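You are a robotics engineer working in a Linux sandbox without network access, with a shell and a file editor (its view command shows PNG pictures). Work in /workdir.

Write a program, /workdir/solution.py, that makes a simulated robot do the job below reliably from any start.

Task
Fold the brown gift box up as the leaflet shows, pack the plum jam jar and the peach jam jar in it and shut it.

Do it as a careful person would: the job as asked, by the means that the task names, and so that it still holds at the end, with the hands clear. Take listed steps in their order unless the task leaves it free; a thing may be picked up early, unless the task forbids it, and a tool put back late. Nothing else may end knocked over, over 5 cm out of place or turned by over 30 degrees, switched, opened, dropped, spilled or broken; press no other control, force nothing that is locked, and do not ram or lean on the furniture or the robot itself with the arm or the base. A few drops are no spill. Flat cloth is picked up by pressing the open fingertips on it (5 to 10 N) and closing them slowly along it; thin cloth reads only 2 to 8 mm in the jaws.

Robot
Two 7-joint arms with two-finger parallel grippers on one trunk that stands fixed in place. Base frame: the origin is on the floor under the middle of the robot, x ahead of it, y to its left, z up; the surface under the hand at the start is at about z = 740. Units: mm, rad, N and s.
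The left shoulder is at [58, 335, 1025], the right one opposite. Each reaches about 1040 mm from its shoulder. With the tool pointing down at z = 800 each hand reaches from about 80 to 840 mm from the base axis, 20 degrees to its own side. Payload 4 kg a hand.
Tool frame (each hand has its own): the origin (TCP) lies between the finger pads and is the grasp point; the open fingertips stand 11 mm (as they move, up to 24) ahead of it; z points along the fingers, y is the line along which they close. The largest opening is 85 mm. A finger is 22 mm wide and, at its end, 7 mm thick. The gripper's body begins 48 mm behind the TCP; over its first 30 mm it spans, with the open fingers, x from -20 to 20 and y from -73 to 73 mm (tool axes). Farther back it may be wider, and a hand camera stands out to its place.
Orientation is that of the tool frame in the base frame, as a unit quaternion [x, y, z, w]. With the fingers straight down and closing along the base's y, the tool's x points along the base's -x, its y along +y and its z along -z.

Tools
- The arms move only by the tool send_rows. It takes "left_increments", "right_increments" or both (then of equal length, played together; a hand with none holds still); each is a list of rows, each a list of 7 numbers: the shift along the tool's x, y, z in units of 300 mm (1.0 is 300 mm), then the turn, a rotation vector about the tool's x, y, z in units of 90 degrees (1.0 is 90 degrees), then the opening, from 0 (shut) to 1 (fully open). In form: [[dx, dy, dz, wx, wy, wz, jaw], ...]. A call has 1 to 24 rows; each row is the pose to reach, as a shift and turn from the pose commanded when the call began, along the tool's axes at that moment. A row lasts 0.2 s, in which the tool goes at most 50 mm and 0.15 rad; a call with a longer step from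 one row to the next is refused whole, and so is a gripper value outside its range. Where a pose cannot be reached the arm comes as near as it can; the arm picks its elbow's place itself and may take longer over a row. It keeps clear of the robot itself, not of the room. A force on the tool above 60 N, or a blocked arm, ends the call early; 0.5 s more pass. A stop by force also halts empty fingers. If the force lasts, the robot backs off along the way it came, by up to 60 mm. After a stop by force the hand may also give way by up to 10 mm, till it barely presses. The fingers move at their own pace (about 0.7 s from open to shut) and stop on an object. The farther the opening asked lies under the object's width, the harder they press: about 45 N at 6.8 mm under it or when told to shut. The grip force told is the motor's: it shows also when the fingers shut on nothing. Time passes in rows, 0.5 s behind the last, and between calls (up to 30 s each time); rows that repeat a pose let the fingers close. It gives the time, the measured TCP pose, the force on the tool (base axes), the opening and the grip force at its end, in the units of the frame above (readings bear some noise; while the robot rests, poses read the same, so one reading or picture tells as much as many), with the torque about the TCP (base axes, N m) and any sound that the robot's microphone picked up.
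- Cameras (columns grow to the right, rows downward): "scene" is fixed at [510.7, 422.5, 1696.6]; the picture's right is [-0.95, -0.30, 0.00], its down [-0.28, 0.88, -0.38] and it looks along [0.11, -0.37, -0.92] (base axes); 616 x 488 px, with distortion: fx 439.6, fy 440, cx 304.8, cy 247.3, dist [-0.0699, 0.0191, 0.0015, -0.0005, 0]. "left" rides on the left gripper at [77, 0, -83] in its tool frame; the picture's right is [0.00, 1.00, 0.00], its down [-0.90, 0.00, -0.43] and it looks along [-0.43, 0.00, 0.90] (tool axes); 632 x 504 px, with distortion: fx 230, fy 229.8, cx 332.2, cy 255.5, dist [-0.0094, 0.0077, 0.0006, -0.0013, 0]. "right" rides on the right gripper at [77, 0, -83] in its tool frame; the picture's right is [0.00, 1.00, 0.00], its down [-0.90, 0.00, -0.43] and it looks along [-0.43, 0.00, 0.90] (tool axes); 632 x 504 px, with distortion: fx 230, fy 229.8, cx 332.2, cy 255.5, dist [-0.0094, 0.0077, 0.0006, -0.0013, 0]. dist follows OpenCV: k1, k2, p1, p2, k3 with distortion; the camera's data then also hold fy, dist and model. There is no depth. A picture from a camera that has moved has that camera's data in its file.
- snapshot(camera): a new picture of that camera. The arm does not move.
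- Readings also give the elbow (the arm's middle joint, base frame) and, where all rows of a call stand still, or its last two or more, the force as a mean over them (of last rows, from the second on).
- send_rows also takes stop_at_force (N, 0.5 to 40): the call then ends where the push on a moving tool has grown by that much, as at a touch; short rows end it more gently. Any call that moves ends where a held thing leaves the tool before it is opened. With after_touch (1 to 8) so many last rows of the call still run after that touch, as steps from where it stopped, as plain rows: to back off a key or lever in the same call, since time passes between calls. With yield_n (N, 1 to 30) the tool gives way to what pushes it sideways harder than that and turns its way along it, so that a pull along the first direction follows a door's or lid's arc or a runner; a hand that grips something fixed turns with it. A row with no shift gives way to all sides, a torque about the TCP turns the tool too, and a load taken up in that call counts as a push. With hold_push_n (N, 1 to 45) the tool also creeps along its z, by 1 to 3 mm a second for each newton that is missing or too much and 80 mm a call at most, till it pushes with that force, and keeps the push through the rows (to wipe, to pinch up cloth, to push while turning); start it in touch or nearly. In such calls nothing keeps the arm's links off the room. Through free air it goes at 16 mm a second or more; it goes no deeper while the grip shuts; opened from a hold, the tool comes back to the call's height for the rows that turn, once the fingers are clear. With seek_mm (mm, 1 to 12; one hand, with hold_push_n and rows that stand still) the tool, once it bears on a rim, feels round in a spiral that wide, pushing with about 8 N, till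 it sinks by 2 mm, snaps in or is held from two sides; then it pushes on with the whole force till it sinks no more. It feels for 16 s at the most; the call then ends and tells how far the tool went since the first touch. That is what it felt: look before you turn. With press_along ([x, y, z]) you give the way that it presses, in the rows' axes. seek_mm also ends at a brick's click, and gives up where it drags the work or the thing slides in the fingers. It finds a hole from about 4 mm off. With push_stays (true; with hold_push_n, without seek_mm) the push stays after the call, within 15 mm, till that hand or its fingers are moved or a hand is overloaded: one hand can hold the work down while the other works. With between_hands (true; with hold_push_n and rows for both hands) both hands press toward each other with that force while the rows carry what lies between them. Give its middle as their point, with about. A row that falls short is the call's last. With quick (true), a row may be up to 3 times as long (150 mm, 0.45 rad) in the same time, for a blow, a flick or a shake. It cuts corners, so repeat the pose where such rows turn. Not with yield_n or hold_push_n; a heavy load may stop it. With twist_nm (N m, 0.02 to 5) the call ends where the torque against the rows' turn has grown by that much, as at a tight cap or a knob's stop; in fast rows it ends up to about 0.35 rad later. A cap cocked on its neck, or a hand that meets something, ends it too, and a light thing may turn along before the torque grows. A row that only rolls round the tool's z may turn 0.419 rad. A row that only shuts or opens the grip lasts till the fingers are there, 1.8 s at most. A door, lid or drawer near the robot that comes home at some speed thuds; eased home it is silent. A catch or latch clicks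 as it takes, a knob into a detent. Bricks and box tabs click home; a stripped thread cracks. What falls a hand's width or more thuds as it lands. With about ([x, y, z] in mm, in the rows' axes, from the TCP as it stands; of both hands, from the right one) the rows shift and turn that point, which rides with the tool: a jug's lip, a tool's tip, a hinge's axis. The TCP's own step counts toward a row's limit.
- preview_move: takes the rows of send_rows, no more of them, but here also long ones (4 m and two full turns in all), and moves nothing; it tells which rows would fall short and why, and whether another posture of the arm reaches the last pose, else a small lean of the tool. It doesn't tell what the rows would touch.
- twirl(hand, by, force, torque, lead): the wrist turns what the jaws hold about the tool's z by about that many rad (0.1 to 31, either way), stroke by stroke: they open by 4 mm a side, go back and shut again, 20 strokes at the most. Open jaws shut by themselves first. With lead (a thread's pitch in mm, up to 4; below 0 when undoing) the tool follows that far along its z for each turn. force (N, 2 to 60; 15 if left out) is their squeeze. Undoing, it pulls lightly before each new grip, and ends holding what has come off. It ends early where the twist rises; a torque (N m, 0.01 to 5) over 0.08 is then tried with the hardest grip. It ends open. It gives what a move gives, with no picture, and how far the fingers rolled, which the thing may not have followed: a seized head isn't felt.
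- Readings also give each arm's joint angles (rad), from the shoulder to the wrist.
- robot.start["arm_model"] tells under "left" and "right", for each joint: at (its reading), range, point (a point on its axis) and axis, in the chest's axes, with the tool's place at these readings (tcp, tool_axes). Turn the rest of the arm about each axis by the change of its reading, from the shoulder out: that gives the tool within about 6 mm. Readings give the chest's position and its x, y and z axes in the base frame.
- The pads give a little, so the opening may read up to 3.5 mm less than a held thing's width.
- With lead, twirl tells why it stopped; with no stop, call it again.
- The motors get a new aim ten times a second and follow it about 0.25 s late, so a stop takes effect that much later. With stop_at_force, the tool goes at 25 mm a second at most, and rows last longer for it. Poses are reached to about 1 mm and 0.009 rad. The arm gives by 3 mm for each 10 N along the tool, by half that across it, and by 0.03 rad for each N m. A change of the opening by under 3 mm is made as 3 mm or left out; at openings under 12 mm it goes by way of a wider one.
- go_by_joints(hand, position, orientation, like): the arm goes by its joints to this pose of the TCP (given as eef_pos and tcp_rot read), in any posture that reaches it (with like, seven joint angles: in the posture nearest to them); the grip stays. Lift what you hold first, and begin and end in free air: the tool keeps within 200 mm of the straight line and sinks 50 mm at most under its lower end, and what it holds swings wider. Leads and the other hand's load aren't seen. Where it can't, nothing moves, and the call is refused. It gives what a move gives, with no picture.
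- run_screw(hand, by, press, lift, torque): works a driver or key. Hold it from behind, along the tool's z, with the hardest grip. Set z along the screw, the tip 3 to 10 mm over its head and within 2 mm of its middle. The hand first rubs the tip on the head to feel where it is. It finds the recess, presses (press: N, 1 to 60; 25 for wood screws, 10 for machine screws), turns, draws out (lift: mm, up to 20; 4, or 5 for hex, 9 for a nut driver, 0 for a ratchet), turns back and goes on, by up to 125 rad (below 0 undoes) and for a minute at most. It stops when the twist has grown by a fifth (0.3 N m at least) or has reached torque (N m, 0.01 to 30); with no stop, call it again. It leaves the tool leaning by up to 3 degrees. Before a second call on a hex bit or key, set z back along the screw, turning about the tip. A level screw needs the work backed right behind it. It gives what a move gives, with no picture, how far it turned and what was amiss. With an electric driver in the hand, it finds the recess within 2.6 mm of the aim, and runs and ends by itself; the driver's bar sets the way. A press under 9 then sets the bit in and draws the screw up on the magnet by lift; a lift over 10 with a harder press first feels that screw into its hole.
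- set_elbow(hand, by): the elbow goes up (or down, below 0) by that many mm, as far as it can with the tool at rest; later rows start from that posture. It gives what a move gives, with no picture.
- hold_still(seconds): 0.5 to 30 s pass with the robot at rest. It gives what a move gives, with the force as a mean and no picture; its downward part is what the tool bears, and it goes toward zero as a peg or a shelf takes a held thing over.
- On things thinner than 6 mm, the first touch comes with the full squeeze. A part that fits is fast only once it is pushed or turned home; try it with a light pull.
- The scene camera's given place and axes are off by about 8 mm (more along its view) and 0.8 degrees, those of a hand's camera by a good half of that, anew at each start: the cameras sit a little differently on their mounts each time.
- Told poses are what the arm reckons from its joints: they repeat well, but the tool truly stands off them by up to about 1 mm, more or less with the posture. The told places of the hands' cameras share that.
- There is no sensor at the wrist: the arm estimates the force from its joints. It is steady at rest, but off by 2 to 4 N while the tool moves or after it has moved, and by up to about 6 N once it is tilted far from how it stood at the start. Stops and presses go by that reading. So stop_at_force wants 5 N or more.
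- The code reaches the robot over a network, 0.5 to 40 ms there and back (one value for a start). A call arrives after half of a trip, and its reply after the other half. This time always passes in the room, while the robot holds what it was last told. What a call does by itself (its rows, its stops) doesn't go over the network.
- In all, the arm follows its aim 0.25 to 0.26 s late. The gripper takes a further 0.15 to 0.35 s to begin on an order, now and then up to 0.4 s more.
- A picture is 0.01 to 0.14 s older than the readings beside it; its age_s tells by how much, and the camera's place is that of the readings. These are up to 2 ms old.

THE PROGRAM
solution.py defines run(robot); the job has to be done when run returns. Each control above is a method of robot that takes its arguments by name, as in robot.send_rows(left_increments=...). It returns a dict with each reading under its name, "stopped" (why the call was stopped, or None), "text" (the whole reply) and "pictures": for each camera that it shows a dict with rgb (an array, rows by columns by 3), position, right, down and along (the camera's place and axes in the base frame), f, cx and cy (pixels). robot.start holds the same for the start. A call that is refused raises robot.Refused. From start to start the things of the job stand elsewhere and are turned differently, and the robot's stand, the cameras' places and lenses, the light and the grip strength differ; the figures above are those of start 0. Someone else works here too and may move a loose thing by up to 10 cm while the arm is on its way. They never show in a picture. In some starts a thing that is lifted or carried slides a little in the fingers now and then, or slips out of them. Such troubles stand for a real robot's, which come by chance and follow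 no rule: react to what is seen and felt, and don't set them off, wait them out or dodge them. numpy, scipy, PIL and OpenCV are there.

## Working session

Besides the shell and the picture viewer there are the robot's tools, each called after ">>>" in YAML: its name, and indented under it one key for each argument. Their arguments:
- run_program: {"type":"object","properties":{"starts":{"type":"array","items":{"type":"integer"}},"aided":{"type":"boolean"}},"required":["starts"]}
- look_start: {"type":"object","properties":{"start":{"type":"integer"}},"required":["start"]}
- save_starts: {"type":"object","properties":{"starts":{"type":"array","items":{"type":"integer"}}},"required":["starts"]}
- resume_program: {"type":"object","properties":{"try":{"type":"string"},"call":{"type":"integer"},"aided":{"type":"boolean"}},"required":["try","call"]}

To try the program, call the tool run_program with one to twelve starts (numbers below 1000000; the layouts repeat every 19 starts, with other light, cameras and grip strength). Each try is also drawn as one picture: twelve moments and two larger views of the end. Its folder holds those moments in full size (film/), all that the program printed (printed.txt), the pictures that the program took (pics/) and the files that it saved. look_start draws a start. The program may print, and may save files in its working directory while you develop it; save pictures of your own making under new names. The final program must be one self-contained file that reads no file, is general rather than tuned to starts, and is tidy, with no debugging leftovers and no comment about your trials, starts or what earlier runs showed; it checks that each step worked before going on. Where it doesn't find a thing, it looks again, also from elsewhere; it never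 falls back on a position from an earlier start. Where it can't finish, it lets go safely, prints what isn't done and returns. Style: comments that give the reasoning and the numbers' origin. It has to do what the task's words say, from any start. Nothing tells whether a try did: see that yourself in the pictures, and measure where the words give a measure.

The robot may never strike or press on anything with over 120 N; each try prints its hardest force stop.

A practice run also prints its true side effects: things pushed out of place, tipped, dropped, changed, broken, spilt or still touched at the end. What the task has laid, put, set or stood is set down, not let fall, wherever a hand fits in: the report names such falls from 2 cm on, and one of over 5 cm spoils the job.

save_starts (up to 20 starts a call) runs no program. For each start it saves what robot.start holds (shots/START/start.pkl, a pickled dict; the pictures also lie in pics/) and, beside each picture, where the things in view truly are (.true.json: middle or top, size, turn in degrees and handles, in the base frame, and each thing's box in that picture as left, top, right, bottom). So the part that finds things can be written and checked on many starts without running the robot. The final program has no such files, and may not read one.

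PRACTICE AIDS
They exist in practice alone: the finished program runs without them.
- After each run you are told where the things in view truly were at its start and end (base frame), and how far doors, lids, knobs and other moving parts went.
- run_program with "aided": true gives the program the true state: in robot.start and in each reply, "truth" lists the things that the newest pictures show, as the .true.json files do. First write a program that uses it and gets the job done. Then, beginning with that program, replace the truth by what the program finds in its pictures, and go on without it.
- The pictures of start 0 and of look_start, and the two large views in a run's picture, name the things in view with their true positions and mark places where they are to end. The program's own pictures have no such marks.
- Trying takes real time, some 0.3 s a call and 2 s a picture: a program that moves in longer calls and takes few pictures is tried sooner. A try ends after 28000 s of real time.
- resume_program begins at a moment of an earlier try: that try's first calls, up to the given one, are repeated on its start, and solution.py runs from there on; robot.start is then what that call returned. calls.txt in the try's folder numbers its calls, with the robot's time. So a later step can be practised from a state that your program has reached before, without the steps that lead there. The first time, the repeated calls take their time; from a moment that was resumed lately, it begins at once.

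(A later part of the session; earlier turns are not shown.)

```bash
cd /workdir && cat src/e_job.py
```

```text
# ----------------------------------------------------------------------------------- strokes

# Card springs back: a crease keeps about 0.58 of the widest angle at which it has been held for
# some seconds. A fold that is to rest square is therefore taken to 150 degrees and more.
DWELL = 6
# Fingertips that hold a jar 24 mm above its foot take it over the 66 mm wall at this height, even
# if it has slid by the 20 mm that the grip allows.
OVER_WALL = 113


def finger_on(box, at, push, z, x):
    """Shut fingers (22 by 13 mm at the tip) that touch a face at `at` and push along `push`."""
    m = axes(z, x).T @ push
    clear = 11 * abs(m[0]) + max(6.5 * abs(m[1]), 12 * abs(m[1]) - 8 * m[2])
    return box.tip(at - push * clear, z, x)


def pinch(box, at, z, x, width=CARD):
    """Jaws told to shut on something of this width, with the fingertips at `at`."""
    return box.tip(at, z, x, width).opened(0)


def closing(pose, jaw):
    return [pose.opened(jaw), pose]


class EdgeLift:
    """Raises a flat panel. No finger gets under card that lies on the table, so the pad of an
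    open hand is pressed against the panel's cut edge and takes it up by friction. From 60
    degrees on the same finger pushes the panel's underside."""

    def __init__(self, rig, box, hand, name, length, along, camera):
        self.rig, self.box, self.hand, self.length, self.camera = rig, box, hand, length, camera
        hinge, self.way, _ = crease(name, {})
        self.hinge = hinge + along

    def finger(self, at, tilt=6):
        return self.box.tip(at, lean(*self.way[:2] * tilt), self.camera, 30, finger=self.way)

    def directions(self, angle):
        return (self.way * cosd(angle) + UP * sind(angle),
                UP * cosd(angle) - self.way * sind(angle))

    def beside(self, z):
        return self.finger(self.hinge + self.way * (self.length + 5) + UP * (z - CARD / 2))

    def lift(self, force):
        """From a fingertip that has been set down beside the edge."""
        floor = min(1.5, self.rig.pose(self.hand).p[2] - self.beside(0).p[2]) - 0.7
        way = []
        for angle in (0, 0, 2, 5, 10, 15, 20, 25, 32, 40, 48, 55):
            out, up = self.directions(angle)
            rise = min(angle / 25, 1) * force / 2 if angle else -2
            at = self.hinge + (self.length - 1) * out + UP * (floor - CARD / 2)
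            way.append(self.rig.loaded(self.hand, self.finger(at),
                                       self.box.R @ (rise * up - force * out)))
        self.rig.go(self.hand, *way, step=6)

    def face(self, angle, force):
        out, up = self.directions(angle)
        at = self.hinge + (self.length - 15) * out - CARD / 2 * up
        pose = self.finger(at, np.interp(angle, [70, 110], [6, 12]))
        return self.rig.loaded(self.hand, pose, self.box.R @ (force * up))

    def bend(self, top, force, dwell):
        self.rig.go(self.hand, *[self.face(a, force) for a in steps(60, top, 10)], step=12)
        self.rig.wait(dwell)
        clear = self.face(55, 0)
        self.rig.go(self.hand, *[self.face(a, force) for a in steps(top, 70, 15)], clear,
                    clear.moved(30 * UP), step=20)


def sweep_angles(now, top):
    """The angles of a stroke that begins well behind a flap and folds it to `top`."""
    return steps(now - 50, top, 15)


def ear_stroke(box, side, wall, now, top):
    """A fingertip folds an ear about its upright crease. At the back ear the hand leans outward
    and then forward, to stay under the lid's wing."""
    name, way = (wall + ' ear', side), []
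    for angle in sweep_angles(now, top):
        folds = {'front': 90, 'back': np.interp(angle, [0, 30], [88, 90]), name: angle}
        hinge, out, push = crease(name, folds)
        if wall == 'front':
            z = lean(side * 25, np.interp(angle, [90, 150], [0, 8]))
        else:
            z = lean(side * np.interp(angle, [20, 110], [49, 36]),
                     np.interp(angle, [20, 110, 150], [0, -26, -30]))
        at = hinge + np.interp(angle, [0, 60], [33, 29]) * out + 30 * crease(wall, folds)[1]
        way.append((angle, finger_on(box, at - CARD / 2 * push, push, z, UP)))
    return way


def wing_stroke(box, side, now):
    """The same for a wing of the upright lid; the hand leans so as to pass under the tuck flap."""
    name, way = ('wing', side), []
    for angle in sweep_angles(now, 155):
        hinge, out, push = crease(name, {'back': 89, name: angle})
        z = lean(side * np.interp(angle, [20, 110], [60, 54]),
                 np.interp(angle, [20, 110, 150], [0, -30, -38]))
        at = hinge + np.interp(angle, [0, 60], [36, 33]) * out + 48 * UP
        way.append((angle, finger_on(box, at - CARD / 2 * push, push, z, UP)))
    return way


def tuck_stroke(box, now):
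    way = []
    for angle in sweep_angles(now, 145):
        hinge, out, push = crease('tuck', {'back': 89, 'tuck': angle})
        z = lean(-10, np.interp(angle, [60, 140], [0, -12]))
        way.append((angle, finger_on(box, hinge + 38 * out - CARD / 2 * push, push, z, BACK)))
    return way


def side_wall_hand(box, side, x, z, jaw, tilt, finger):
    """A hand at a side wall, its jaws across it. It leans forward, for its camera's sake."""
    R = turn(BACK, side * tilt) @ turn(RIGHT, 14)
    return box.tip((side * x, -12, z), R @ DOWN, R @ BACK, jaw, finger=side * finger * RIGHT)


def roll_stroke(box, side):
    """The inner finger carries the side's flap up and over; the jaws open meanwhile, so that the
    outer finger stands the outer wall up. Each entry is X, z, opening and outward tilt."""
    return [side_wall_hand(box, side, *entry, finger=-1) for entry in (
        (160, 58, 0, 50), (140, 76, 15, 50), (120, 88, 32, 48), (100, 92, 46, 45),
        (70, 88, 58, 42))]


def curled_stroke(box, side):
    """The same for a flap that has sprung back from an earlier roll: here the inner finger has
    to stay above it till the outer wall stands."""
    return [side_wall_hand(box, side, x, z, 85, tilt, finger=1)
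            for x, z, tilt in ((165, 40, 55), (145, 30, 58), (120, 30, 58), (97, 34, 52))]


def crimp_stroke(box, side):
    """The inner finger first bears close to the wall's narrow top, whose crease would otherwise
    leave the bending to its neighbour. Then the hand swings upright about the outer finger and
    shuts, which turns the inner wall down. It rises at the end, as the tabs ride on the bottom."""
    return [side_wall_hand(box, side, 95, z, jaw, tilt, finger=1) for jaw, tilt, z in (
        (56, 48, 36), (49, 47, 25), (49, 47, 25), (48, 34, 29), (45, 20, 34), (39, 12, 31),
        (34, 5, 26), (30, 0, 21), (26, 0, 21), (22, 0, 23), (18, 0, 25), (14, 0, 27))]


def jar_grip(frame, x, y, z, jaw):
    """Round a jar's glass, fingertips at this height. The lean keeps clear of the box's lid."""
    return frame.tip((x, y + 6, z), lean(0, -15), FRONT, 46).opened(jaw)


def saddle(box, lid, tuck):
    """Open fingers astride the corner of lid and tuck flap. The front finger bears on the flap,
    34 mm from its crease or less where the rear finger has come to bear on the lid."""
    folds, jaw = {'back': 89.5, 'lid': lid, 'tuck': tuck}, 44
    lid_normal = crease('lid', folds)[2]
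    corner, out, normal = crease('tuck', folds)
    slack = (CARD / 2 * normal - jaw * BACK) @ lid_normal - CARD / 2
    at = corner - CARD / 2 * normal + min(34, slack / (out @ lid_normal)) * out
    return box.tip(at, DOWN, RIGHT, jaw, finger=FRONT)


def on_lid(box, lid, y, jaw):
    """The rear finger on the lid's outside, at this Y."""
    hinge, out, normal = crease('lid', {'back': 89.5, 'lid': lid})
    face = hinge - CARD / 2 * normal
    return box.tip(face + (y - face[1]) / out[1] * out, DOWN, RIGHT, jaw, finger=BACK)


# --------------------------------------------------------------------------------------- job

class Job:
    def __init__(self, robot):
        self.rig, self.eyes = Rig(robot), Eyes(robot)
        self.holding = {}               # hand: its pose without load, and its opening to let go
        self.perched = set()            # the hands that stand at their lookouts
        self.alarmed = False            # whether the last approach was broken off
        self.jars_set = 0               # how many jars have been set down in their places
        self.edge = self.leaflet = None  # the x of the table's front edge and of the leaflet's foot

    @property
    def box(self):
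        return self.eyes.box

    def fold(self, name):
        return self.eyes.folds[name]

    def as_before(self, *names):
        """Folds to be measured anew, though no stroke was meant to change them."""
        return {name: self.fold(name) for name in names}

    def lookout(self, hand):
        """Beside and above the box, clear of every panel, with all of it in the camera's view."""
        side, box = SIDE[hand], self.box
        frame = Frame(*box.origin[:2], np.clip(box.yaw, -102, -78))
        return frame.tip((side * 195, -20, 155), lean(side * 50, 0), UP, 85)

    def travel(self, goals):
        self.perched -= set(goals)
        self.rig.travel(goals)

    def rise(self, hands, x=500):
        """Takes hands high up, from where each camera sees its half of the table."""
        self.travel({h: Frame(x, 50).tip((SIDE[h] * 380, 0, 250), lean(SIDE[h] * 35, 0), UP, 85)
                     for h in hands})

    def look(self, expected=None):
        """Fits the box to pictures from the lookouts or, failing that, from high up."""
        if self.eyes.look(sorted(self.perched), expected or {}, bool(self.holding)):
            return
        self.rise(HANDS)
        if not self.eyes.look(HANDS, expected or {}, False):
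            raise Stuck('the box is not to be seen')
        self.withdraw(*HANDS)
        self.eyes.look(HANDS, expected or {}, False)

    def approach(self, goals, back=60):
        """Goes to a point behind each goal, and slowly in along the fingers. A box that no hand
        holds may have been moved meanwhile, so it is looked at from there."""
        self.travel({h: goal.back(back) for h, goal in goals.items()})
        self.alarmed = (not self.holding and not self.alarmed
                        and self.eyes.moved(sorted(self.perched or goals)))
        if self.alarmed:
            raise Missed('the box is not where it was')
        self.rig.play({h: line(self.rig.aim[h], goal, 15) for h, goal in goals.items()},
                      stop_at_force=18)

    def withdraw(self, *hands):
        """Lets go of what these hands hold, and takes them out along their fingers to their
        lookouts. A hand that is held up on that way tries upward, and at last by its joints."""
        rig, hands = self.rig, sorted(set(hands) - self.perched)
        for rise in (0, 70, 40):
            paths = {}
            for hand in hands:
                way = [rig.aim[hand]]
                if hand in self.holding:
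                    pose, jaw = self.holding.pop(hand)
                    way = [pose] + [pose.opened(jaw)] * (3 if jaw else 0)
                out = way[-1].moved(rise * UP) if rise else way[-1].back(70)
                goal = self.lookout(hand)
                paths[hand] = (rig.route(hand, way + [out], 25)
                               + rig.transit(hand, out, goal.opened(out.jaw), True) + [goal] * 3)
            try:
                rig.play(paths)
                break
            except Missed as why:
                print(f'withdraw: {why}')
        else:
            for hand in hands:
                goal = self.lookout(hand)
                like = rig.arms[hand].usual_posture(goal, best_swivel(hand, goal), rig.joints(hand))
                if not rig.jump(hand, goal, like):
                    raise Stuck(f'the {hand} hand cannot get clear')
        self.perched |= set(hands)

    def stand_back(self):
        """Lets go of everything and, once the box is known, looks at all its loose folds anew."""
        try:
            self.withdraw(*HANDS)
            if self.edge is not None:
                self.look(self.as_before(*self.eyes.folds))
        except (Missed, Stuck) as why:
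            print(f'stand back: {why}')

    def attempt(self, what, done, stroke, hands, expected=None, tries=3, enough=None):
        """Makes a stroke and looks at its result, till that is good or, in the end, good enough."""
        for _ in range(tries):
            if done():
                return
            try:
                stroke()
            except Missed as why:
                print(f'{what}: {why}')
            self.withdraw(*hands)
            self.look(expected)
        if not (enough or done)():
            raise Stuck(f'could not {what}')

    def take(self, hand, what, plan, force=0, widths=(1.5, 6), back=60):
        """Pinches the card. plan() gives the poses from open to shut; the opening then has to lie
        within `widths`. With a force, the hand also presses the box onto the table."""
        for _ in range(3):
            way = plan()
            try:
                self.approach({hand: way[0]}, back)
                self.holding[hand] = way[-1], way[0].jaw
                self.rig.go(hand, *way[1:], way[-1], way[-1])
                if widths[0] < self.rig.opening(hand) < widths[1]:
                    return self.press(hand, way[-1], force) if force else None
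            except Missed as why:
                print(f'take {what}: {why}')
            self.withdraw(hand)
            self.look()
        raise Stuck(f'could not take {what}')

    def press(self, hand, pose, force):
        self.rig.go(hand, *[self.rig.loaded(hand, pose, f * force * DOWN) for f in (0.5, 1)])

    # ---- the flat blank

    def survey(self):
        """Finds the blank from high up, then looks at it again with the hands turned round: views
        from several sides also tell how the cameras sit on their mounts."""
        # A hand may stand beside a wall, so it comes in before it turns and swings its elbow.
        self.rig.play({h: line(a, a.moved((0, np.clip(a.p[1], -300, 400) - a.p[1], 0)))
                       for h, a in self.rig.aim.items()})
        for x in (500, 430, 570):
            self.rise(HANDS, x)
            above = self.eyes.shoot(HANDS)
            if self.eyes.find_blank(above):
                near = Frame(*self.box.origin[:2])
                self.travel({h: near.tip((side * 150, -10, 190), lean(side * 22, -14), BACK, 85)
                             for h, side in SIDE.items()})
                if self.eyes.calibrate(above + self.eyes.shoot(HANDS)):
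                    self.edge, self.leaflet = find_room(above + self.eyes.views)
                    return
        raise Stuck('the flat box is not to be seen')

    def home(self):
        """Where the blank is to lie. It reaches 277 mm back and 116 forward. The finger that lifts
        the front wall stands either well on the table or, where room is short, well off it."""
        x = min(max(470, self.edge + 145), self.leaflet - 300, 500)
        return Frame(x if x >= self.edge + 138 else min(x, self.edge + 98), WORK_Y, -88)
< truncated lines 323-451 >
...k ear',
                      lambda: [back_ear(self.fold('back'), jaw) for jaw in (44, 28, 14, 0)])
            self.rig.go('right', *[back_ear(a, 0) for a in steps(self.fold('back'), 97, 3)])
            self.rig.wait(2)
            self.holding['right'] = back_ear(90, 0), 30

        self.take('left', 'the front wall', take_front_wall)
        # The lid is up and needs no room any more, so the box can stand where the arms work best.
        self.eyes.box = Frame(np.clip(self.edge + 130, 495, 525), WORK_Y)
        self.eyes.folds['front'] = 88
        self.holding['left'] = front_wall(), 26
        self.rig.go('left', front_wall(), step=12)
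        self.press('left', front_wall(), 20)
        self.look()
        self.fold_ears('right', 143, 62)
        self.attempt('stand the back wall up', lambda: self.fold('back') > 85, stand_back_wall,
                     ['right'], {'back': 88}, enough=lambda: self.fold('back') > 82)
        # The fingertips stand on the bottom, so that their push does not lean the walls in.
        self.take('right', 'the right ears', lambda: [ears(7, z, jaw) for z, jaw in (
            (14, 44), (14, 28), (12, 16), (6, 16), (6, 16), (6, 0))], 20, (1.5, 8))
        self.withdraw('left')
        self.look()

    def side_wall(self, hand):
        """Folds in the ears, rolls the side's flap over them and presses its tabs home."""
        side, holder, rig = SIDE[hand], OTHER[hand], self.rig
        outer, clicks = ('outer', side), rig.clicks
        rolled = {outer: 89.6, ('top', side): 82, ('inner', side): 98}

        def clicked():
            return rig.clicks >= clicks + 2

        def standing():
            """Only its hooked inner wall keeps the outer one this steep."""
            return clicked() or self.fold(outer) > 78

        def shut_fingers(x, z):
            return side_wall_hand(self.box, side, x, z, 0, 50, finger=-1)

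        def get_under(x, z):
            """The holder tips the box, so that the fingers get under the flap above any jar."""
            hold = self.holding[holder][0]
            tipped = [hold.about(self.box.world((-side * 94, 0, 0)), self.box.R @ (side * FRONT), a)
                      for a in np.linspace(0, 22, 7)]
            self.travel({hand: shut_fingers(250, 60)})
            rig.go(holder, *tipped)
            try:
                rig.go(hand, shut_fingers(186, 56), shut_fingers(x, z), step=20)
            finally:
                rig.go(holder, *tipped[::-1])
                self.press(holder, hold, 20)

        def lift_curled():
            """A curled flap that has fallen flat is too short for the roll. It is bent up first."""
            get_under(128, 30)
            rig.go(hand, shut_fingers(101, 44), step=8)
            rig.wait(DWELL)
            rig.go(hand, shut_fingers(150, 30), step=12)

        def roll():
            if self.fold(outer) > 25:
                way = curled_stroke(self.box, side)
                self.approach({hand: way[0]}, back=40)
            elif self.fold(('top', side)) > 45:
                return lift_curled()
            else:
                # An ear that rests under 85 degrees wedges the outer wall.
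                self.fold_ears(hand, 155, 84)
                get_under(186, 56)
                way = roll_stroke(self.box, side)
            crimp = crimp_stroke(self.box, side)
            shut = side_wall_hand(self.box, side, 94.7, 28, SIDE_WALL, 0, finger=1).opened(0)
            rig.go(hand, *way, *crimp[:8], step=10)
            rig.go(hand, *[pose for pose in crimp[8:] + [shut, shut] for _ in range(2)])
            # The tabs now stand over their slots. The shut fingers drag the inner wall down, slip
            # at some 25 N, and come to bear on the wall's top.
            self.holding[hand] = shut, 30
            for force in (35, 50, 60, 70):
                if not clicked() and rig.force(hand)[2] < 45 and rig.opening(hand) < 14:
                    rig.go(hand, rig.loaded(hand, shut, force * DOWN), step=3)
            self.holding[hand] = rig.pose(hand).opened(0), 30

        def press_home():
            top = self.box.tip((side * 87, -12, 67), lean(0, -14), FRONT)
            self.approach({hand: top.back(2)})
            self.press(hand, top, 40)
            rig.wait(2)

        self.attempt(f'roll the {hand} side wall', standing, roll, [hand], rolled, tries=4)
        self.attempt(f'press the {hand} tabs home', clicked, press_home, [hand], rolled, tries=2,
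                     enough=standing)
        self.eyes.lock({**rolled, ('front ear', side): 90, ('back ear', side): 90})

    def left_wall(self):
        if 'right' not in self.holding:
            self.right_ears()
        self.side_wall('left')

    def right_wall(self):
        def left_wall():
            return closing(pinch(self.box, (-89.8, 0, 38), lean(0, -14), FRONT, SIDE_WALL), 30)

        self.take('left', 'the left wall', left_wall, 20, (6, 14))
        self.withdraw('right')
        self.look({('front ear', 1): 83, ('back ear', 1): 83})
        self.side_wall('right')
        self.withdraw('left')
        self.look()

    # ---- the jars

    def in_box(self, lid):
        return (np.abs(self.box.local(lid)[:2]) < (90, 54)).all()

    def packed(self):
        """The X of each jar that the last pictures show standing in the box."""
        return [self.box.local(lid)[0] for lid in self.eyes.lids() if self.in_box(lid)]

    def pack(self):
        def stroke():
            for x, y, _ in map(self.box.local, self.eyes.lids()):
                if 94 < x < 145 and abs(y) < 80:
                    return self.draw_out(x, y)
            self.pack_jar()

        self.attempt('pack the jars', lambda: min(self.jars_set, len(self.packed())) >= 2, stroke,
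                     ['right'], tries=6, enough=lambda: max(self.jars_set, len(self.packed())) >= 2)

    def draw_out(self, x, y):
        """A jar that has slipped may stand at the box's side, where the lid's wing leaves no room
        for an upright hand. A hand that leans well outward slides it away from there."""
        near, far = [self.box.tip((to - 6, y, 22), lean(45, 0), UP, 46) for to in (x, 175)]
        self.take('right', 'the jar', lambda: closing(near.opened(0), 72), widths=(42, 52))
        self.holding['right'] = far.opened(0), 72
        self.rig.go('right', far.opened(0), step=15)

    def find_jar(self, inside):
        """Hovers over the nearest jar that stands outside the box, or inside it. Gives a frame
        under the jar whose X is a clear line for the fingers."""
        def jars(near):
            self.eyes.shoot(['right'])
            lids = [lid for lid in self.eyes.lids() if self.in_box(lid) == inside]
            return sorted(lids, key=lambda lid: np.linalg.norm(lid - near))

        def room(frame):
            """The fingers' distance from the other jar and from the walls; 20 mm are plenty."""
            fingers = frame.world([(-42, 0, JAR_HEIGHT), (42, 0, JAR_HEIGHT)])
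            walls = (np.abs(self.box.local(fingers)[:, :2]) - (94, 54)).max(1)
            return min(20, *walls, *[cdist(fingers, [lid]).min() - LID_RADIUS for lid in lids[1:]])

        # The right wrist is farthest from its stops with the hand turned by about -45 degrees.
        angles = [0] if inside else [-45, -70, -20, -95, 0]
        for x in (500, 400, 620):
            if inside:
                self.withdraw('right')
            else:
                self.rise(['right'], x)
            lids = jars(self.box.world(160 * RIGHT))
            for _ in range(3):
                if not lids:
                    break
                jar = max((Frame(*lids[0][:2], angle - 90) for angle in angles), key=room)
                self.travel({'right': jar_grip(jar, 0, 0, 90, 72)})
                lids = jars(jar.origin)
                if lids and np.linalg.norm((lids[0] - jar.origin)[:2]) < 20:
                    return Frame(*lids[0][:2], jar.yaw)
        raise Missed('a jar is not to be seen')

    def pack_jar(self):
        """Takes a jar low over the table to the box, and over its wall. The two places in it leave
        18 mm between the jars for a finger. A jar that has slipped into the box stands where it
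        bounced to, and is moved to its place."""
        rig, packed = self.rig, self.packed()
        inside = len(packed) > self.jars_set
        x = min(packed) + 66 if packed and self.jars_set else -33
        jar, jaw = self.find_jar(inside), 58 if inside else 72
        rig.go('right', jar_grip(jar, 0, 0, 70, jaw), step=15)
        rig.go('right', jar_grip(jar, 0, 0, 24, jaw), step=15, stop_at_force=10)
        self.holding['right'] = jar_grip(jar, 0, 0, 24, 0), jaw
        rig.go('right', *[jar_grip(jar, 0, 0, 24, 0)] * 3)
        if not 42 < rig.opening('right') < 52:
            raise Missed('the fingers found no jar')
        del self.holding['right']
        rig.carrying = True
        try:
            near = jar_grip(self.box, *((x, -4) if inside else (165, -15)), 38, 0)
            rig.go('right', jar_grip(jar, 0, 0, 38, 0), near, step=30)
            if not inside:
                if not self.eyes.look(['left'], {}, False):
                    raise Missed('the box is not where it was')
                self.carry_over(jar_grip(self.box, x, -4, OVER_WALL, 0))
            self.lower_jar()
            self.jars_set += 1
        except Missed:
            if rig.opening('right') > 40:
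                self.carry_over(jar_grip(jar, 0, 0, OVER_WALL, 0))
                self.lower_jar()
            raise
        finally:
            rig.carrying = False
            here = rig.aim['right'].opened(56)
            rig.go('right', *[here] * 4, here.moved(25 * UP))

    def carry_over(self, goal):
        here = self.rig.aim['right']
        self.rig.go('right', here.moved((goal.p - here.p) * UP), goal, step=30)

    def lower_jar(self):
        """Goes down till the jar stands: with the TCP 45 to 48 mm up, and up to 20 more if the jar
        has slid. On the other jar or on a wall it would stand 46 mm higher at least."""
        rig = self.rig
        low = rig.aim['right'].moved((TABLE + 38 - rig.aim['right'].p[2]) * UP)
        why = rig.send({'right': line(rig.aim['right'], low, 5)}, stop_at_force=8)
        if rig.opening('right') < 40 or 'left the tool' in (why or ''):
            raise Missed('the jar has slipped out')
        if rig.pose('right').p[2] > TABLE + 80:
            raise Missed(f'the jar did not come down ({why})')

    # ---- the lid

    def tuck_flap(self):
        def lid():
            hinge, out, _ = crease('lid', {'back': 89})
            return closing(pinch(self.box, hinge + 68 * out + 68 * RIGHT,
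                                 -cosd(60) * out - sind(60) * RIGHT, out), 36)

        def stroke():
            self.sweep('left', tuck_stroke(self.box, self.fold('tuck')), 15 * UP, back=110)

        self.take('right', 'the lid', lid, 15)
        self.look()
        self.attempt('fold the tuck flap', lambda: self.fold('tuck') > 70, stroke, ['left'],
                     {'tuck': 83})

    def wings(self):
        """While a wing is folded, the other hand steadies the lid, by its tuck flap if need be."""
        def tuck():
            hinge, out, _ = crease('tuck', {'back': 89, 'tuck': self.fold('tuck') - 3})
            return closing(pinch(self.box, hinge + 37 * out - side * 46 * RIGHT,
                                 side * sind(80) * RIGHT - cosd(80) * out, -out), 20)

        def stroke():
            self.sweep(hand, wing_stroke(self.box, side, self.fold(wing)), 15 * side * RIGHT)

        for hand, side in SIDE.items():
            wing, holder = ('wing', side), OTHER[hand]
            if self.fold(wing) < 84 and holder not in self.holding:
                self.take(holder, 'the tuck flap', tuck, 10)
                self.look()
            self.attempt(f'fold in the {hand} wing', lambda: self.fold(wing) >= 84, stroke, [hand],
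                         {wing: 87}, enough=lambda: self.fold(wing) > 75)
            self.withdraw(holder)
            self.look(self.as_before('tuck', *WINGS))
        if min(map(self.fold, WINGS)) < 75:
            raise Missed('a wing has opened again')

    def shut(self):
        """The tuck flap's end clears the front wall only if the flap is bent past 105 degrees. One
        finger bends it to 118 and so takes the lid down as well; that push is downward and keeps
        the box in place. With the flap's end inside, the jaws open and the other finger goes on."""
        def stroke():
            now, way = max(self.fold('lid'), 0), []
            if now < 62:
                way = [saddle(self.box, max(lid, now), tuck) for lid, tuck in (
                    (0, min(66, self.fold('tuck') - 10)), (0, 80), (3, 88), (8, 96), (15, 104),
                    (22, 112), (30, 118), (38, 118), (46, 118), (52, 118), (58, 118), (62, 116),
                    (65, 114))]
            way += [on_lid(self.box, lid, y, jaw) for lid, y, jaw in (
                (66, 1, 51), (68, 1, 58), (70, 1, 65), (73, 1, 72), (76, 1, 79), (80, 1, 85),
                (85, 0, 85), (90, 0, 85))]
            self.approach({'left': way[0] if now < 62 else way[0].back(8)})
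            self.rig.go('left', *[pose for pose in way[1:] for _ in range(2)], step=8)
            # A lid that goes down freely pushes back with under 10 N.
            if self.rig.force('left')[2] > 22:
                raise Missed('the lid is blocked')
            self.press('left', way[-1], 14)
            self.rig.wait(2)
            self.rig.go('left', way[-1].back(20), step=5)

        # Under a lid that lies level, a flap that stayed outside lies nearly level too.
        flaps = dict.fromkeys(('tuck', *WINGS), 88)
        self.attempt('shut the lid', lambda: self.fold('lid') > 85, stroke, ['left'],
                     {'lid': 91, **flaps})
        if min(map(self.fold, flaps)) < 60:
            raise Stuck('a flap of the lid has stayed outside')


STEPS = {
    'find the blank': Job.survey,
    'square it up': Job.square_up,
    'fold up the front wall': Job.front_wall,
    'fold up the back wall': Job.back_wall,
    'fold in the right ears': Job.right_ears,
    'lock the left wall': Job.left_wall,
    'lock the right wall': Job.right_wall,
    'pack the jars': Job.pack,
    'fold the tuck flap': Job.tuck_flap,
    "fold in the lid's wings": Job.wings,
    'shut the lid': Job.shut}


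def run(robot):
    """A step that breaks off begins anew from what the pictures show then, four times in all."""
    job, to_do = Job(robot), list(STEPS)
    for _ in range(5):
        try:
            while to_do:
                STEPS[to_do[0]](job)
                del to_do[0]
            print('The jars are packed and the box is shut.')
            return
        except (Missed, Stuck) as why:
            print(f'{to_do[0]}: {why}')
            job.stand_back()
    print('Not done: ' + ', '.join(to_do))
```

```bash
cd /workdir && cat src/a_geom.py src/b_box.py src/d_rig.py; ls runs/066_start107 runs/066_start107/film; ls runs/066_start107/pics | tail -60 | tr '\n' ' '
```

```text
"""Fold the gift box as its leaflet shows, pack the two jam jars and shut the lid.

One hand holds the card while the other folds. After every fold a free hand looks at the box, a
model of the hinged panels is fitted to the picture, and a fold that fell short is made again.

Lengths are in mm, angles in degrees, forces in N. The box's own frame has its origin under the
middle of the bottom panel, X to the right, Y from the front wall to the lid, z up from the table.
"""
import cv2
import numpy as np
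from scipy.spatial.distance import cdist
from scipy.spatial.transform import Rotation

HANDS = ('left', 'right')
SIDE = {'left': -1, 'right': 1}
OTHER = {'left': 'right', 'right': 'left'}
TABLE = 740.0
UP, DOWN = np.array([0., 0., 1.]), np.array([0., 0., -1.])
FRONT, BACK = np.array([0., -1., 0.]), np.array([0., 1., 0.])
RIGHT = np.array([1., 0., 0.])


class Missed(Exception):
    """A stroke did not go as planned; another attempt may."""


class Stuck(Exception):
    """The job cannot go on."""


# ---------------------------------------------------------------------------------- geometry

def vec(*v):
    return np.array(v if len(v) > 1 else v[0], float)


def unit(v):
    return vec(v) / np.linalg.norm(v)


def sind(a):
    return np.sin(np.radians(a))


def cosd(a):
    return np.cos(np.radians(a))


def rotation(rotvec):
    return cv2.Rodrigues(vec(rotvec))[0]


def turn(axis, angle):
    return rotation(unit(axis) * np.radians(angle))


def steps(a, b, size):
    """Values from a (left out) to b, at most `size` apart."""
    return np.linspace(a, b, int(abs(b - a) / size) + 2)[1:]


def axes(z, x):
    """Tool axes with the fingers along z and the camera on the side of x."""
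    z = unit(z)
    x = unit(vec(x) - z * (vec(x) @ z))
    return np.column_stack([x, np.cross(z, x), z])


def lean(ax, ay):
    """Direction of fingers that point down from a wrist leaning by ax toward X and ay toward Y."""
    a = np.hypot(ax, ay)
    return DOWN if a < 1e-9 else -vec(sind(a) * ax / a, sind(a) * ay / a, cosd(a))


def tip_ahead(jaw):
    """How far the fingertips stand ahead of the TCP: 11 open, 24 shut, on links of 57 mm."""
    return np.sqrt(57 ** 2 - (jaw / 2 - 5.5) ** 2) - 32.7


class Pose:
    """Place of the TCP, tool axes and jaw opening."""

    def __init__(self, p, R, jaw):
        self.p, self.R, self.jaw = vec(p), np.array(R), float(jaw)

    def moved(self, shift):
        return Pose(self.p + shift, self.R, self.jaw)

    def back(self, distance):
        return self.moved(-distance * self.R[:, 2])

    def opened(self, jaw):
        return Pose(self.p, self.R, jaw)

    def about(self, point, axis, angle):
        T = turn(axis, angle)
        return Pose(point + T @ (self.p - point), T @ self.R, self.jaw)


class Frame:
    """A frame on the table. At yaw -90 its Y points away from the robot."""

    def __init__(self, x, y, yaw=-90.0):
        self.origin, self.yaw, self.R = vec(x, y, TABLE), yaw, turn(UP, yaw)

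    def world(self, points):
        return self.origin + vec(points) @ self.R.T

    def local(self, points):
        return (vec(points) - self.origin) @ self.R

    def tip(self, at, z, x, jaw=0, finger=None):
        """Pose with the point between the fingertips at `at`, or the pad's end of the finger
        that lies on the side `finger`. All arguments are in this frame."""
        R = axes(z, x)
        offset = vec(0, 0, tip_ahead(jaw))
        if finger is not None:
            offset[1] = np.sign(R[:, 1] @ finger) * jaw / 2
        return Pose(self.world(vec(at) - R @ offset), self.R @ R, jaw)


# ------------------------------------------------------------------------- the box's panels

CARD = 3.0                          # thickness; the creases lie in the middle of it
SIDE_WALL = 9.7                     # outer wall, ears and inner wall together
LID_RADIUS, JAR_HEIGHT = 22.5, 46.0
WORK_Y = 225.0                      # where the box is folded: left of the jars, in both arms' reach


def symmetric(half):
    return half + [(-x, y) for x, y in half[::-1]]


def cut_out():
    """name: (parent, a point of the crease, the way the flat panel leads from it, outline).
    Measured on the flat blank. Panels that come in pairs are named (kind, side)."""
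    corner = [(57 + 20 * cosd(a), 257 + 20 * sind(a)) for a in (0, 30, 60, 90)]
    ear = [(90, 56.5), (134, 56.5), (138, 60), (138, 98.3), (115, 112.2), (90, 114)]
    wing = [(82.3, 119), (96.5, 122.7), (112.7, 133.5), (125, 147.7), (135, 164.5), (135, 195.5),
            (82.3, 213.3)]
    top = [(155, -51), (164.3, -51), (164.3, 51), (155, 51)]
    panels = {
        'base': (None, (0, 0), (0, 1), symmetric([(93, -54), (93, 54)])),
        'front': ('base', (0, -54), (0, -1), symmetric([(90, -54), (90, -115.5)])),
        'back': ('base', (0, 54), (0, 1), symmetric([(90, 54), (90, 117)])),
        'lid': ('back', (0, 117), (0, 1), symmetric([(82.3, 117), (82.3, 221.5)])),
        'tuck': ('lid', (0, 221.5), (0, 1), symmetric([(77, 221.5)] + corner))}
    for s in (-1, 1):
        for kind, parent, (x, y), outline in (
                ('front ear', 'front', (90, -54), [(x, -y) for x, y in ear]),
                ('back ear', 'back', (90, 54), ear),
                ('wing', 'lid', (82.3, 117), wing),
                ('outer', 'base', (93, 0), [(93, -55), (156.3, -55), (156.3, 55), (93, 55)]),
                ('top', ('outer', s), (156.3, 0), top),
                ('inner', ('top', s), (163, 0), [(163, -51), (222, -48), (222, 48), (163, 51)])):
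            panels[kind, s] = (parent, (s * x, y), (s, 0), [(s * x, y) for x, y in outline])
    return panels


PANELS = cut_out()
WINGS = ('wing', -1), ('wing', 1)


def placement(name, folds):
    """Rotation and shift that take a panel from the flat blank to its place under these folds."""
    parent, at, way, _ = PANELS[name]
    if parent is None:
        return np.eye(3), np.zeros(3)
    R, shift = placement(parent, folds)
    hinge = vec(*at, CARD / 2)
    T = turn((way[1], -way[0], 0), folds.get(name, 0))
    return R @ T, shift + R @ (hinge - T @ hinge)


def crease(name, folds):
    """A point of the panel's crease, the way the panel leads from it, and its inside's normal."""
    R, shift = placement(name, folds)
    _, at, way, _ = PANELS[name]
    return R @ vec(*at, CARD / 2) + shift, R @ vec(*way, 0), R[:, 2]


# ------------------------------------------------------------------------------------ motion

def line(a, b, step=45):
    """Rows from pose a to pose b, within the limits of 50 mm and 0.15 rad a row."""
    rotvec = Rotation.from_matrix(a.R.T @ b.R).as_rotvec()
    n = int(max(np.linalg.norm(b.p - a.p) / step, np.linalg.norm(rotvec) / 0.14) * 0.999) + 1
    return [Pose(a.p + (b.p - a.p) * k / n, a.R @ rotation(rotvec * k / n), b.jaw)
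            for k in range(1, n + 1)]


def angle_between(A, B):
    return np.arccos(np.clip((np.trace(A.T @ B) - 1) / 2, -1, 1))


def best_swivel(hand, pose):
    """Where the elbow leaves the wrist most room. The left arm works close to its shoulder and
    holds its elbow out. The right one reaches across; it holds its elbow in, unless its camera
    faces the robot or its wrist leans inward, which would bring the last joint to its stop."""
    outward = np.degrees(np.arcsin(SIDE[hand] * pose.R[1, 2]))
    if hand == 'left':
        return 45 + 0.6 * outward
    return 15 if pose.R[0, 0] < -0.5 or outward < -10 else -20 + 0.4 * outward


class Arm:
    """An arm's kinematics in the base frame, from robot.start['arm_model']."""

    def __init__(self, start, hand):
        model = start['arm_model'][hand]
        chest, origin = vec(start['chest axes']), vec(start['chest position'])
        self.at, (self.low, self.high) = vec(model['at']), vec(model['range']).T
        self.points, self.axes = vec(model['point']) @ chest + origin, vec(model['axis']) @ chest
        self.tcp, self.R = vec(model['tcp']) @ chest + origin, (vec(model['tool_axes']) @ chest).T
        self.side = SIDE[hand]

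    def forward(self, joints):
        """TCP, tool axes, Jacobian, and the places of the joints."""
        R, shift, points, axes_now = np.eye(3), np.zeros(3), [], []
        for point, axis, angle in zip(self.points, self.axes, joints - self.at):
            points.append(R @ point + shift)
            axes_now.append(R @ axis)
            T = rotation(axes_now[-1] * angle)
            R, shift = T @ R, T @ (shift - points[-1]) + points[-1]
        p, points, axes_now = R @ self.tcp + shift, vec(points), vec(axes_now)
        return p, R @ self.R, np.hstack([np.cross(axes_now, p - points), axes_now]).T, points

    def swivel(self, joints):
        """How far the elbow is swung outward from straight up, about shoulder and wrist."""
        shoulder, elbow, wrist = self.forward(joints)[3][[1, 3, 5]]
        way = unit(wrist - shoulder)
        up = unit(UP - way * way[2])
        outward = np.cross(way, up) * self.side
        return np.degrees(np.arctan2((elbow - shoulder) @ outward, (elbow - shoulder) @ up))

    def posture(self, pose, swivel, joints):
        """Joint angles that reach the pose with this swivel, by Newton steps from `joints`."""
        for _ in range(40):
            p, R, jacobian, _ = self.forward(joints)
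            now = self.swivel(joints)
            miss = np.r_[pose.p - p, 300 * Rotation.from_matrix(pose.R @ R.T).as_rotvec(),
                         5 * (swivel - now)]
            if np.abs(miss).max() < 0.3:
                break
            slope = [(self.swivel(joints + nudge) - now) / 1e-4 for nudge in 1e-4 * np.eye(7)[:3]]
            M = np.vstack([jacobian[:3], 300 * jacobian[3:], 5 * np.r_[slope, np.zeros(4)]])
            step = np.linalg.solve(M.T @ M + 4 * np.eye(7), M.T @ miss)
            joints = joints + step * min(1, 0.4 / np.abs(step).max())
        return joints

    def usual_posture(self, pose, swivel, joints):
        """The same with the wrist bent the usual way, and within the joints' ranges."""
        joints = self.posture(pose, swivel, joints)
        if joints[5] < 0:
            joints = joints * (1, 1, 1, 1, 1, -1, 1) + (0, 0, 0, 0, np.pi, 0, np.pi)
        joints[:6] = (joints[:6] + np.pi) % (2 * np.pi) - np.pi
        joints[6] = (joints[6] + 2.4) % (2 * np.pi) - 2.4
        return joints


class Rig:
    """Drives both hands by poses in the base frame, and remembers what each was last told."""

    def __init__(self, robot):
        self.robot, self.now, self.clicks, self.carrying = robot, robot.start, 0, False
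        self.arms = {h: Arm(robot.start, h) for h in HANDS}
        self.aim = {h: self.pose(h) for h in HANDS}

    def pose(self, hand):
        R = Rotation.from_quat(self.now[hand + '_tcp_rot']).as_matrix()
        return Pose(self.now[hand + '_eef_pos'], R, min(85, self.opening(hand)))

    def opening(self, hand):
        return self.now[hand + '_opening']

    def force(self, hand):
        return vec(self.now[hand + '_force'])

    def joints(self, hand):
        return vec(self.now[hand + '_joint angles'])

    def note(self, reply):
        self.now = reply
        self.clicks += reply['text'].count('click')

    def send(self, paths, **options):
        """One call. Returns why it ended early, or None."""
        for hand, path in paths.items():
            a = self.aim[hand]
            options[hand + '_increments'] = [
                np.r_[a.R.T @ (q.p - a.p) / 300,
                      Rotation.from_matrix(a.R.T @ q.R).as_rotvec() / (np.pi / 2),
                      np.clip(q.jaw / 85, 0, 1)].tolist() for q in path]
        try:
            self.note(self.robot.send_rows(**options))
        except self.robot.Refused as refusal:
            return f'refused: {refusal}'
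        why = self.now['stopped']
        for hand in HANDS:
            if hand in paths:
                self.aim[hand] = paths[hand][-1]
            # After a stop, and where it fell short, a hand counts from where it stands.
            if self.now['stopped'] or f'{hand} hand out of reach' in self.now['text']:
                self.aim[hand] = self.pose(hand).opened(self.aim[hand].jaw)
                why = why or f'the {hand} hand is out of reach'
        return why

    def play(self, paths, **options):
        """Plays rows of any number. Card that slides along the pads stops a call as a lost load
        would; such a call is taken up again at the row it had come to."""
        resumed = 0
        while any(paths.values()):
            n = min(24, max(map(len, paths.values())))
            paths = {h: path + [(path or [self.aim[h]])[-1]] * (n - len(path))
                     for h, path in paths.items()}
            why = self.send({h: path[:n] for h, path in paths.items()}, **options)
            if why and 'left the tool' in why and resumed < 4 and not self.carrying:
                resumed += 1
                row = min(n, int(why.split('row ')[1].split()[0]))
                paths = {h: line(self.aim[h], path[row - 1]) + path[row:]
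                         for h, path in paths.items()}
            elif why:
                raise Missed(why)
            else:
                paths = {h: path[n:] for h, path in paths.items()}

    def route(self, hand, way, step=45, start=None):
        rows = [start or self.aim[hand]]
        for pose in way:
            rows += line(rows[-1], pose, step)
        return rows[1:]

    def go(self, hand, *way, step=45, **options):
        self.play({hand: self.route(hand, way, step)}, **options)

    def transit(self, hand, a, b, outward=False):
        """Rows for a long move. The tool turns as it would if all joints moved evenly, so that none
        runs into its stop. The TCP goes straight, early on the way out and late on the way in:
        the hand does most of its turning away from the box."""
        arm, first = self.arms[hand], self.joints(hand)
        change = arm.usual_posture(b, best_swivel(hand, b), first) - first
        for n in range(int(np.linalg.norm(b.p - a.p) / 23) + 1, 70):
            turns = [a.R] + [arm.forward(first + change * k / n)[1] for k in range(1, n)] + [b.R]
            if max(map(angle_between, turns, turns[1:])) < 0.139:
                break
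        parts = np.clip(np.linspace(0, 2, n + 1) - (not outward), 0, 1)
        way = [Pose(a.p + (b.p - a.p) * part, R, b.jaw) for part, R in zip(parts, turns)]
        return self.route(hand, way[1:], 47, a)

    def travel(self, goals):
        """Through free air."""
        for hand in goals:
            self.place_elbow(hand)
        self.play({h: self.transit(h, self.aim[h], goal) for h, goal in goals.items()})
        for hand in goals:
            self.place_elbow(hand)

    def jump(self, hand, pose, like):
        """Goes by the joints. Tells whether the robot did."""
        try:
            self.note(self.robot.go_by_joints(
                hand=hand, position=pose.p.tolist(), like=like.tolist(),
                orientation=Rotation.from_matrix(pose.R).as_quat().tolist()))
        except self.robot.Refused:
            return False
        reached = self.pose(hand) if self.now['stopped'] else pose
        self.aim[hand] = reached.opened(self.aim[hand].jaw)
        return not self.now['stopped']

    def wait(self, seconds):
        self.note(self.robot.hold_still(seconds=seconds))

    def loaded(self, hand, pose, force):
        """The aim at which a hand that is held back at `pose` exerts `force`. The arm gives in
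        its joints (rad per N mm, big and small motors) and by 0.2 to 0.33 mm/N in its wrist."""
        jacobian = self.arms[hand].forward(self.joints(hand))[2]
        give = jacobian @ (np.repeat([0.96e-6, 1.75e-6], [4, 3]) * (jacobian[:3].T @ force))
        z = pose.R[:, 2]
        return Pose(pose.p + give[:3] + 0.2 * force + 0.13 * z * (z @ force),
                    rotation(give[3:]) @ pose.R, pose.jaw)

    def place_elbow(self, hand):
        """The elbow drifts as the hand moves about. It is brought back by the joints, in steps
        that are small enough to keep the tool within a centimetre of its place."""
        arm, pose = self.arms[hand], self.aim[hand]
        now, swivel = arm.swivel(self.joints(hand)), best_swivel(hand, pose)
        if abs(swivel - now) < 25:
            return
        change = arm.posture(pose, swivel, self.joints(hand)) - self.joints(hand)
        stray = np.linalg.norm(arm.forward(self.joints(hand) + change / 2)[0] - pose.p)
        for between in np.linspace(now, swivel, int(np.sqrt(stray / 10)) + 2)[1:]:
            like = arm.posture(pose, between, self.joints(hand))
            if (like < arm.low).any() or (like > arm.high).any() or not self.jump(hand, pose, like):
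                return


runs/066_start107:
calls.txt
film
film.png
log.txt
look_009.pkl
look_014.pkl
look_019.pkl
look_025.pkl
look_028.pkl
look_033.pkl
look_036.pkl
look_045.pkl
look_048.pkl
look_057.pkl
look_059.pkl
look_068.pkl
look_070.pkl
look_075.pkl
look_082.pkl
look_089.pkl
look_097.pkl
look_103.pkl
look_110.pkl
look_117.pkl
look_129.pkl
look_136.pkl
look_143.pkl
look_150.pkl
look_160.pkl
look_164.pkl
look_177.pkl
look_183.pkl
look_192.pkl
look_198.pkl
look_202.pkl
look_206.pkl
look_213.pkl
look_220.pkl
look_223.pkl
look_227.pkl
look_231.pkl
look_238.pkl
look_242.pkl
look_245.pkl
look_254.pkl
look_256.pkl
look_265.pkl
look_267.pkl
look_276.pkl
look_278.pkl
look_280.pkl
look_289.pkl
look_291.pkl
look_300.pkl
look_302.pkl
look_311.pkl
look_313.pkl
look_315.pkl
look_324.pkl
look_326.pkl
look_335.pkl
look_337.pkl
look_346.pkl
look_348.pkl
look_350.pkl
look_359.pkl
look_361.pkl
look_370.pkl
look_372.pkl
look_381.pkl
look_383.pkl
look_385.pkl
look_394.pkl
look_396.pkl
look_405.pkl
look_407.pkl
look_416.pkl
look_418.pkl
pics
printed.txt
solution.py
state_0.pkl
state_1.pkl
state_10.pkl
state_2.pkl
state_3.pkl
state_4.pkl
state_5.pkl
state_6.pkl
state_7.pkl
state_8.pkl
state_9.pkl
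state_c103.pkl
state_c110.pkl
state_c117.pkl
state_c129.pkl
state_c136.pkl
state_c143.pkl
state_c150.pkl
state_c160.pkl
state_c164.pkl
state_c183.pkl
state_c198.pkl
state_c206.pkl
state_c213.pkl
state_c220.pkl
state_c223.pkl
state_c231.pkl
state_c238.pkl
state_c242.pkl
state_c25.pkl
state_c254.pkl
state_c265.pkl
state_c276.pkl
state_c278.pkl
state_c289.pkl
state_c300.pkl
state_c311.pkl
state_c313.pkl
state_c324.pkl
state_c33.pkl
state_c335.pkl
state_c346.pkl
state_c348.pkl
state_c359.pkl
state_c370.pkl
state_c381.pkl
state_c383.pkl
state_c394.pkl
state_c405.pkl
state_c416.pkl
state_c418.pkl
state_c45.pkl
state_c57.pkl
state_c68.pkl
state_c75.pkl
state_c82.pkl
state_c89.pkl
state_c97.pkl
trace.pkl

runs/066_start107/film:
00_0s.png
01_55s.png
02_84s.png
03_129s.png
04_189s.png
05_268s.png
06_335s.png
07_471s.png
08_651s.png
09_852s.png
10_951s.png
11_1060s.png
374_right.json 374_right.png 382_left.json 382_left.png 383_right.json 383_right.png 386_right.json 386_right.png 394_left.json 394_left.png 395_right.json 395_right.png 396_left.json 396_left.png 397_right.json 397_right.png 399_right.json 399_right.png 408_left.json 408_left.png 409_right.json 409_right.png 411_right.json 411_right.png 419_left.json 419_left.png 420_right.json 420_right.png 422_right.json 422_right.png 431_left.json 431_left.png 432_right.json 432_right.png 433_left.json 433_left.png 434_right.json 434_right.png 436_right.json 436_right.png 444_left.json 444_left.png 445_right.json 445_right.png 448_right.json 448_right.png 456_left.json 456_left.png 457_right.json 457_right.png 459_right.json 459_right.png 467_left.json 467_left.png 468_right.json 468_right.png 469_left.json 469_left.png 471_right.json 471_right.png 
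```

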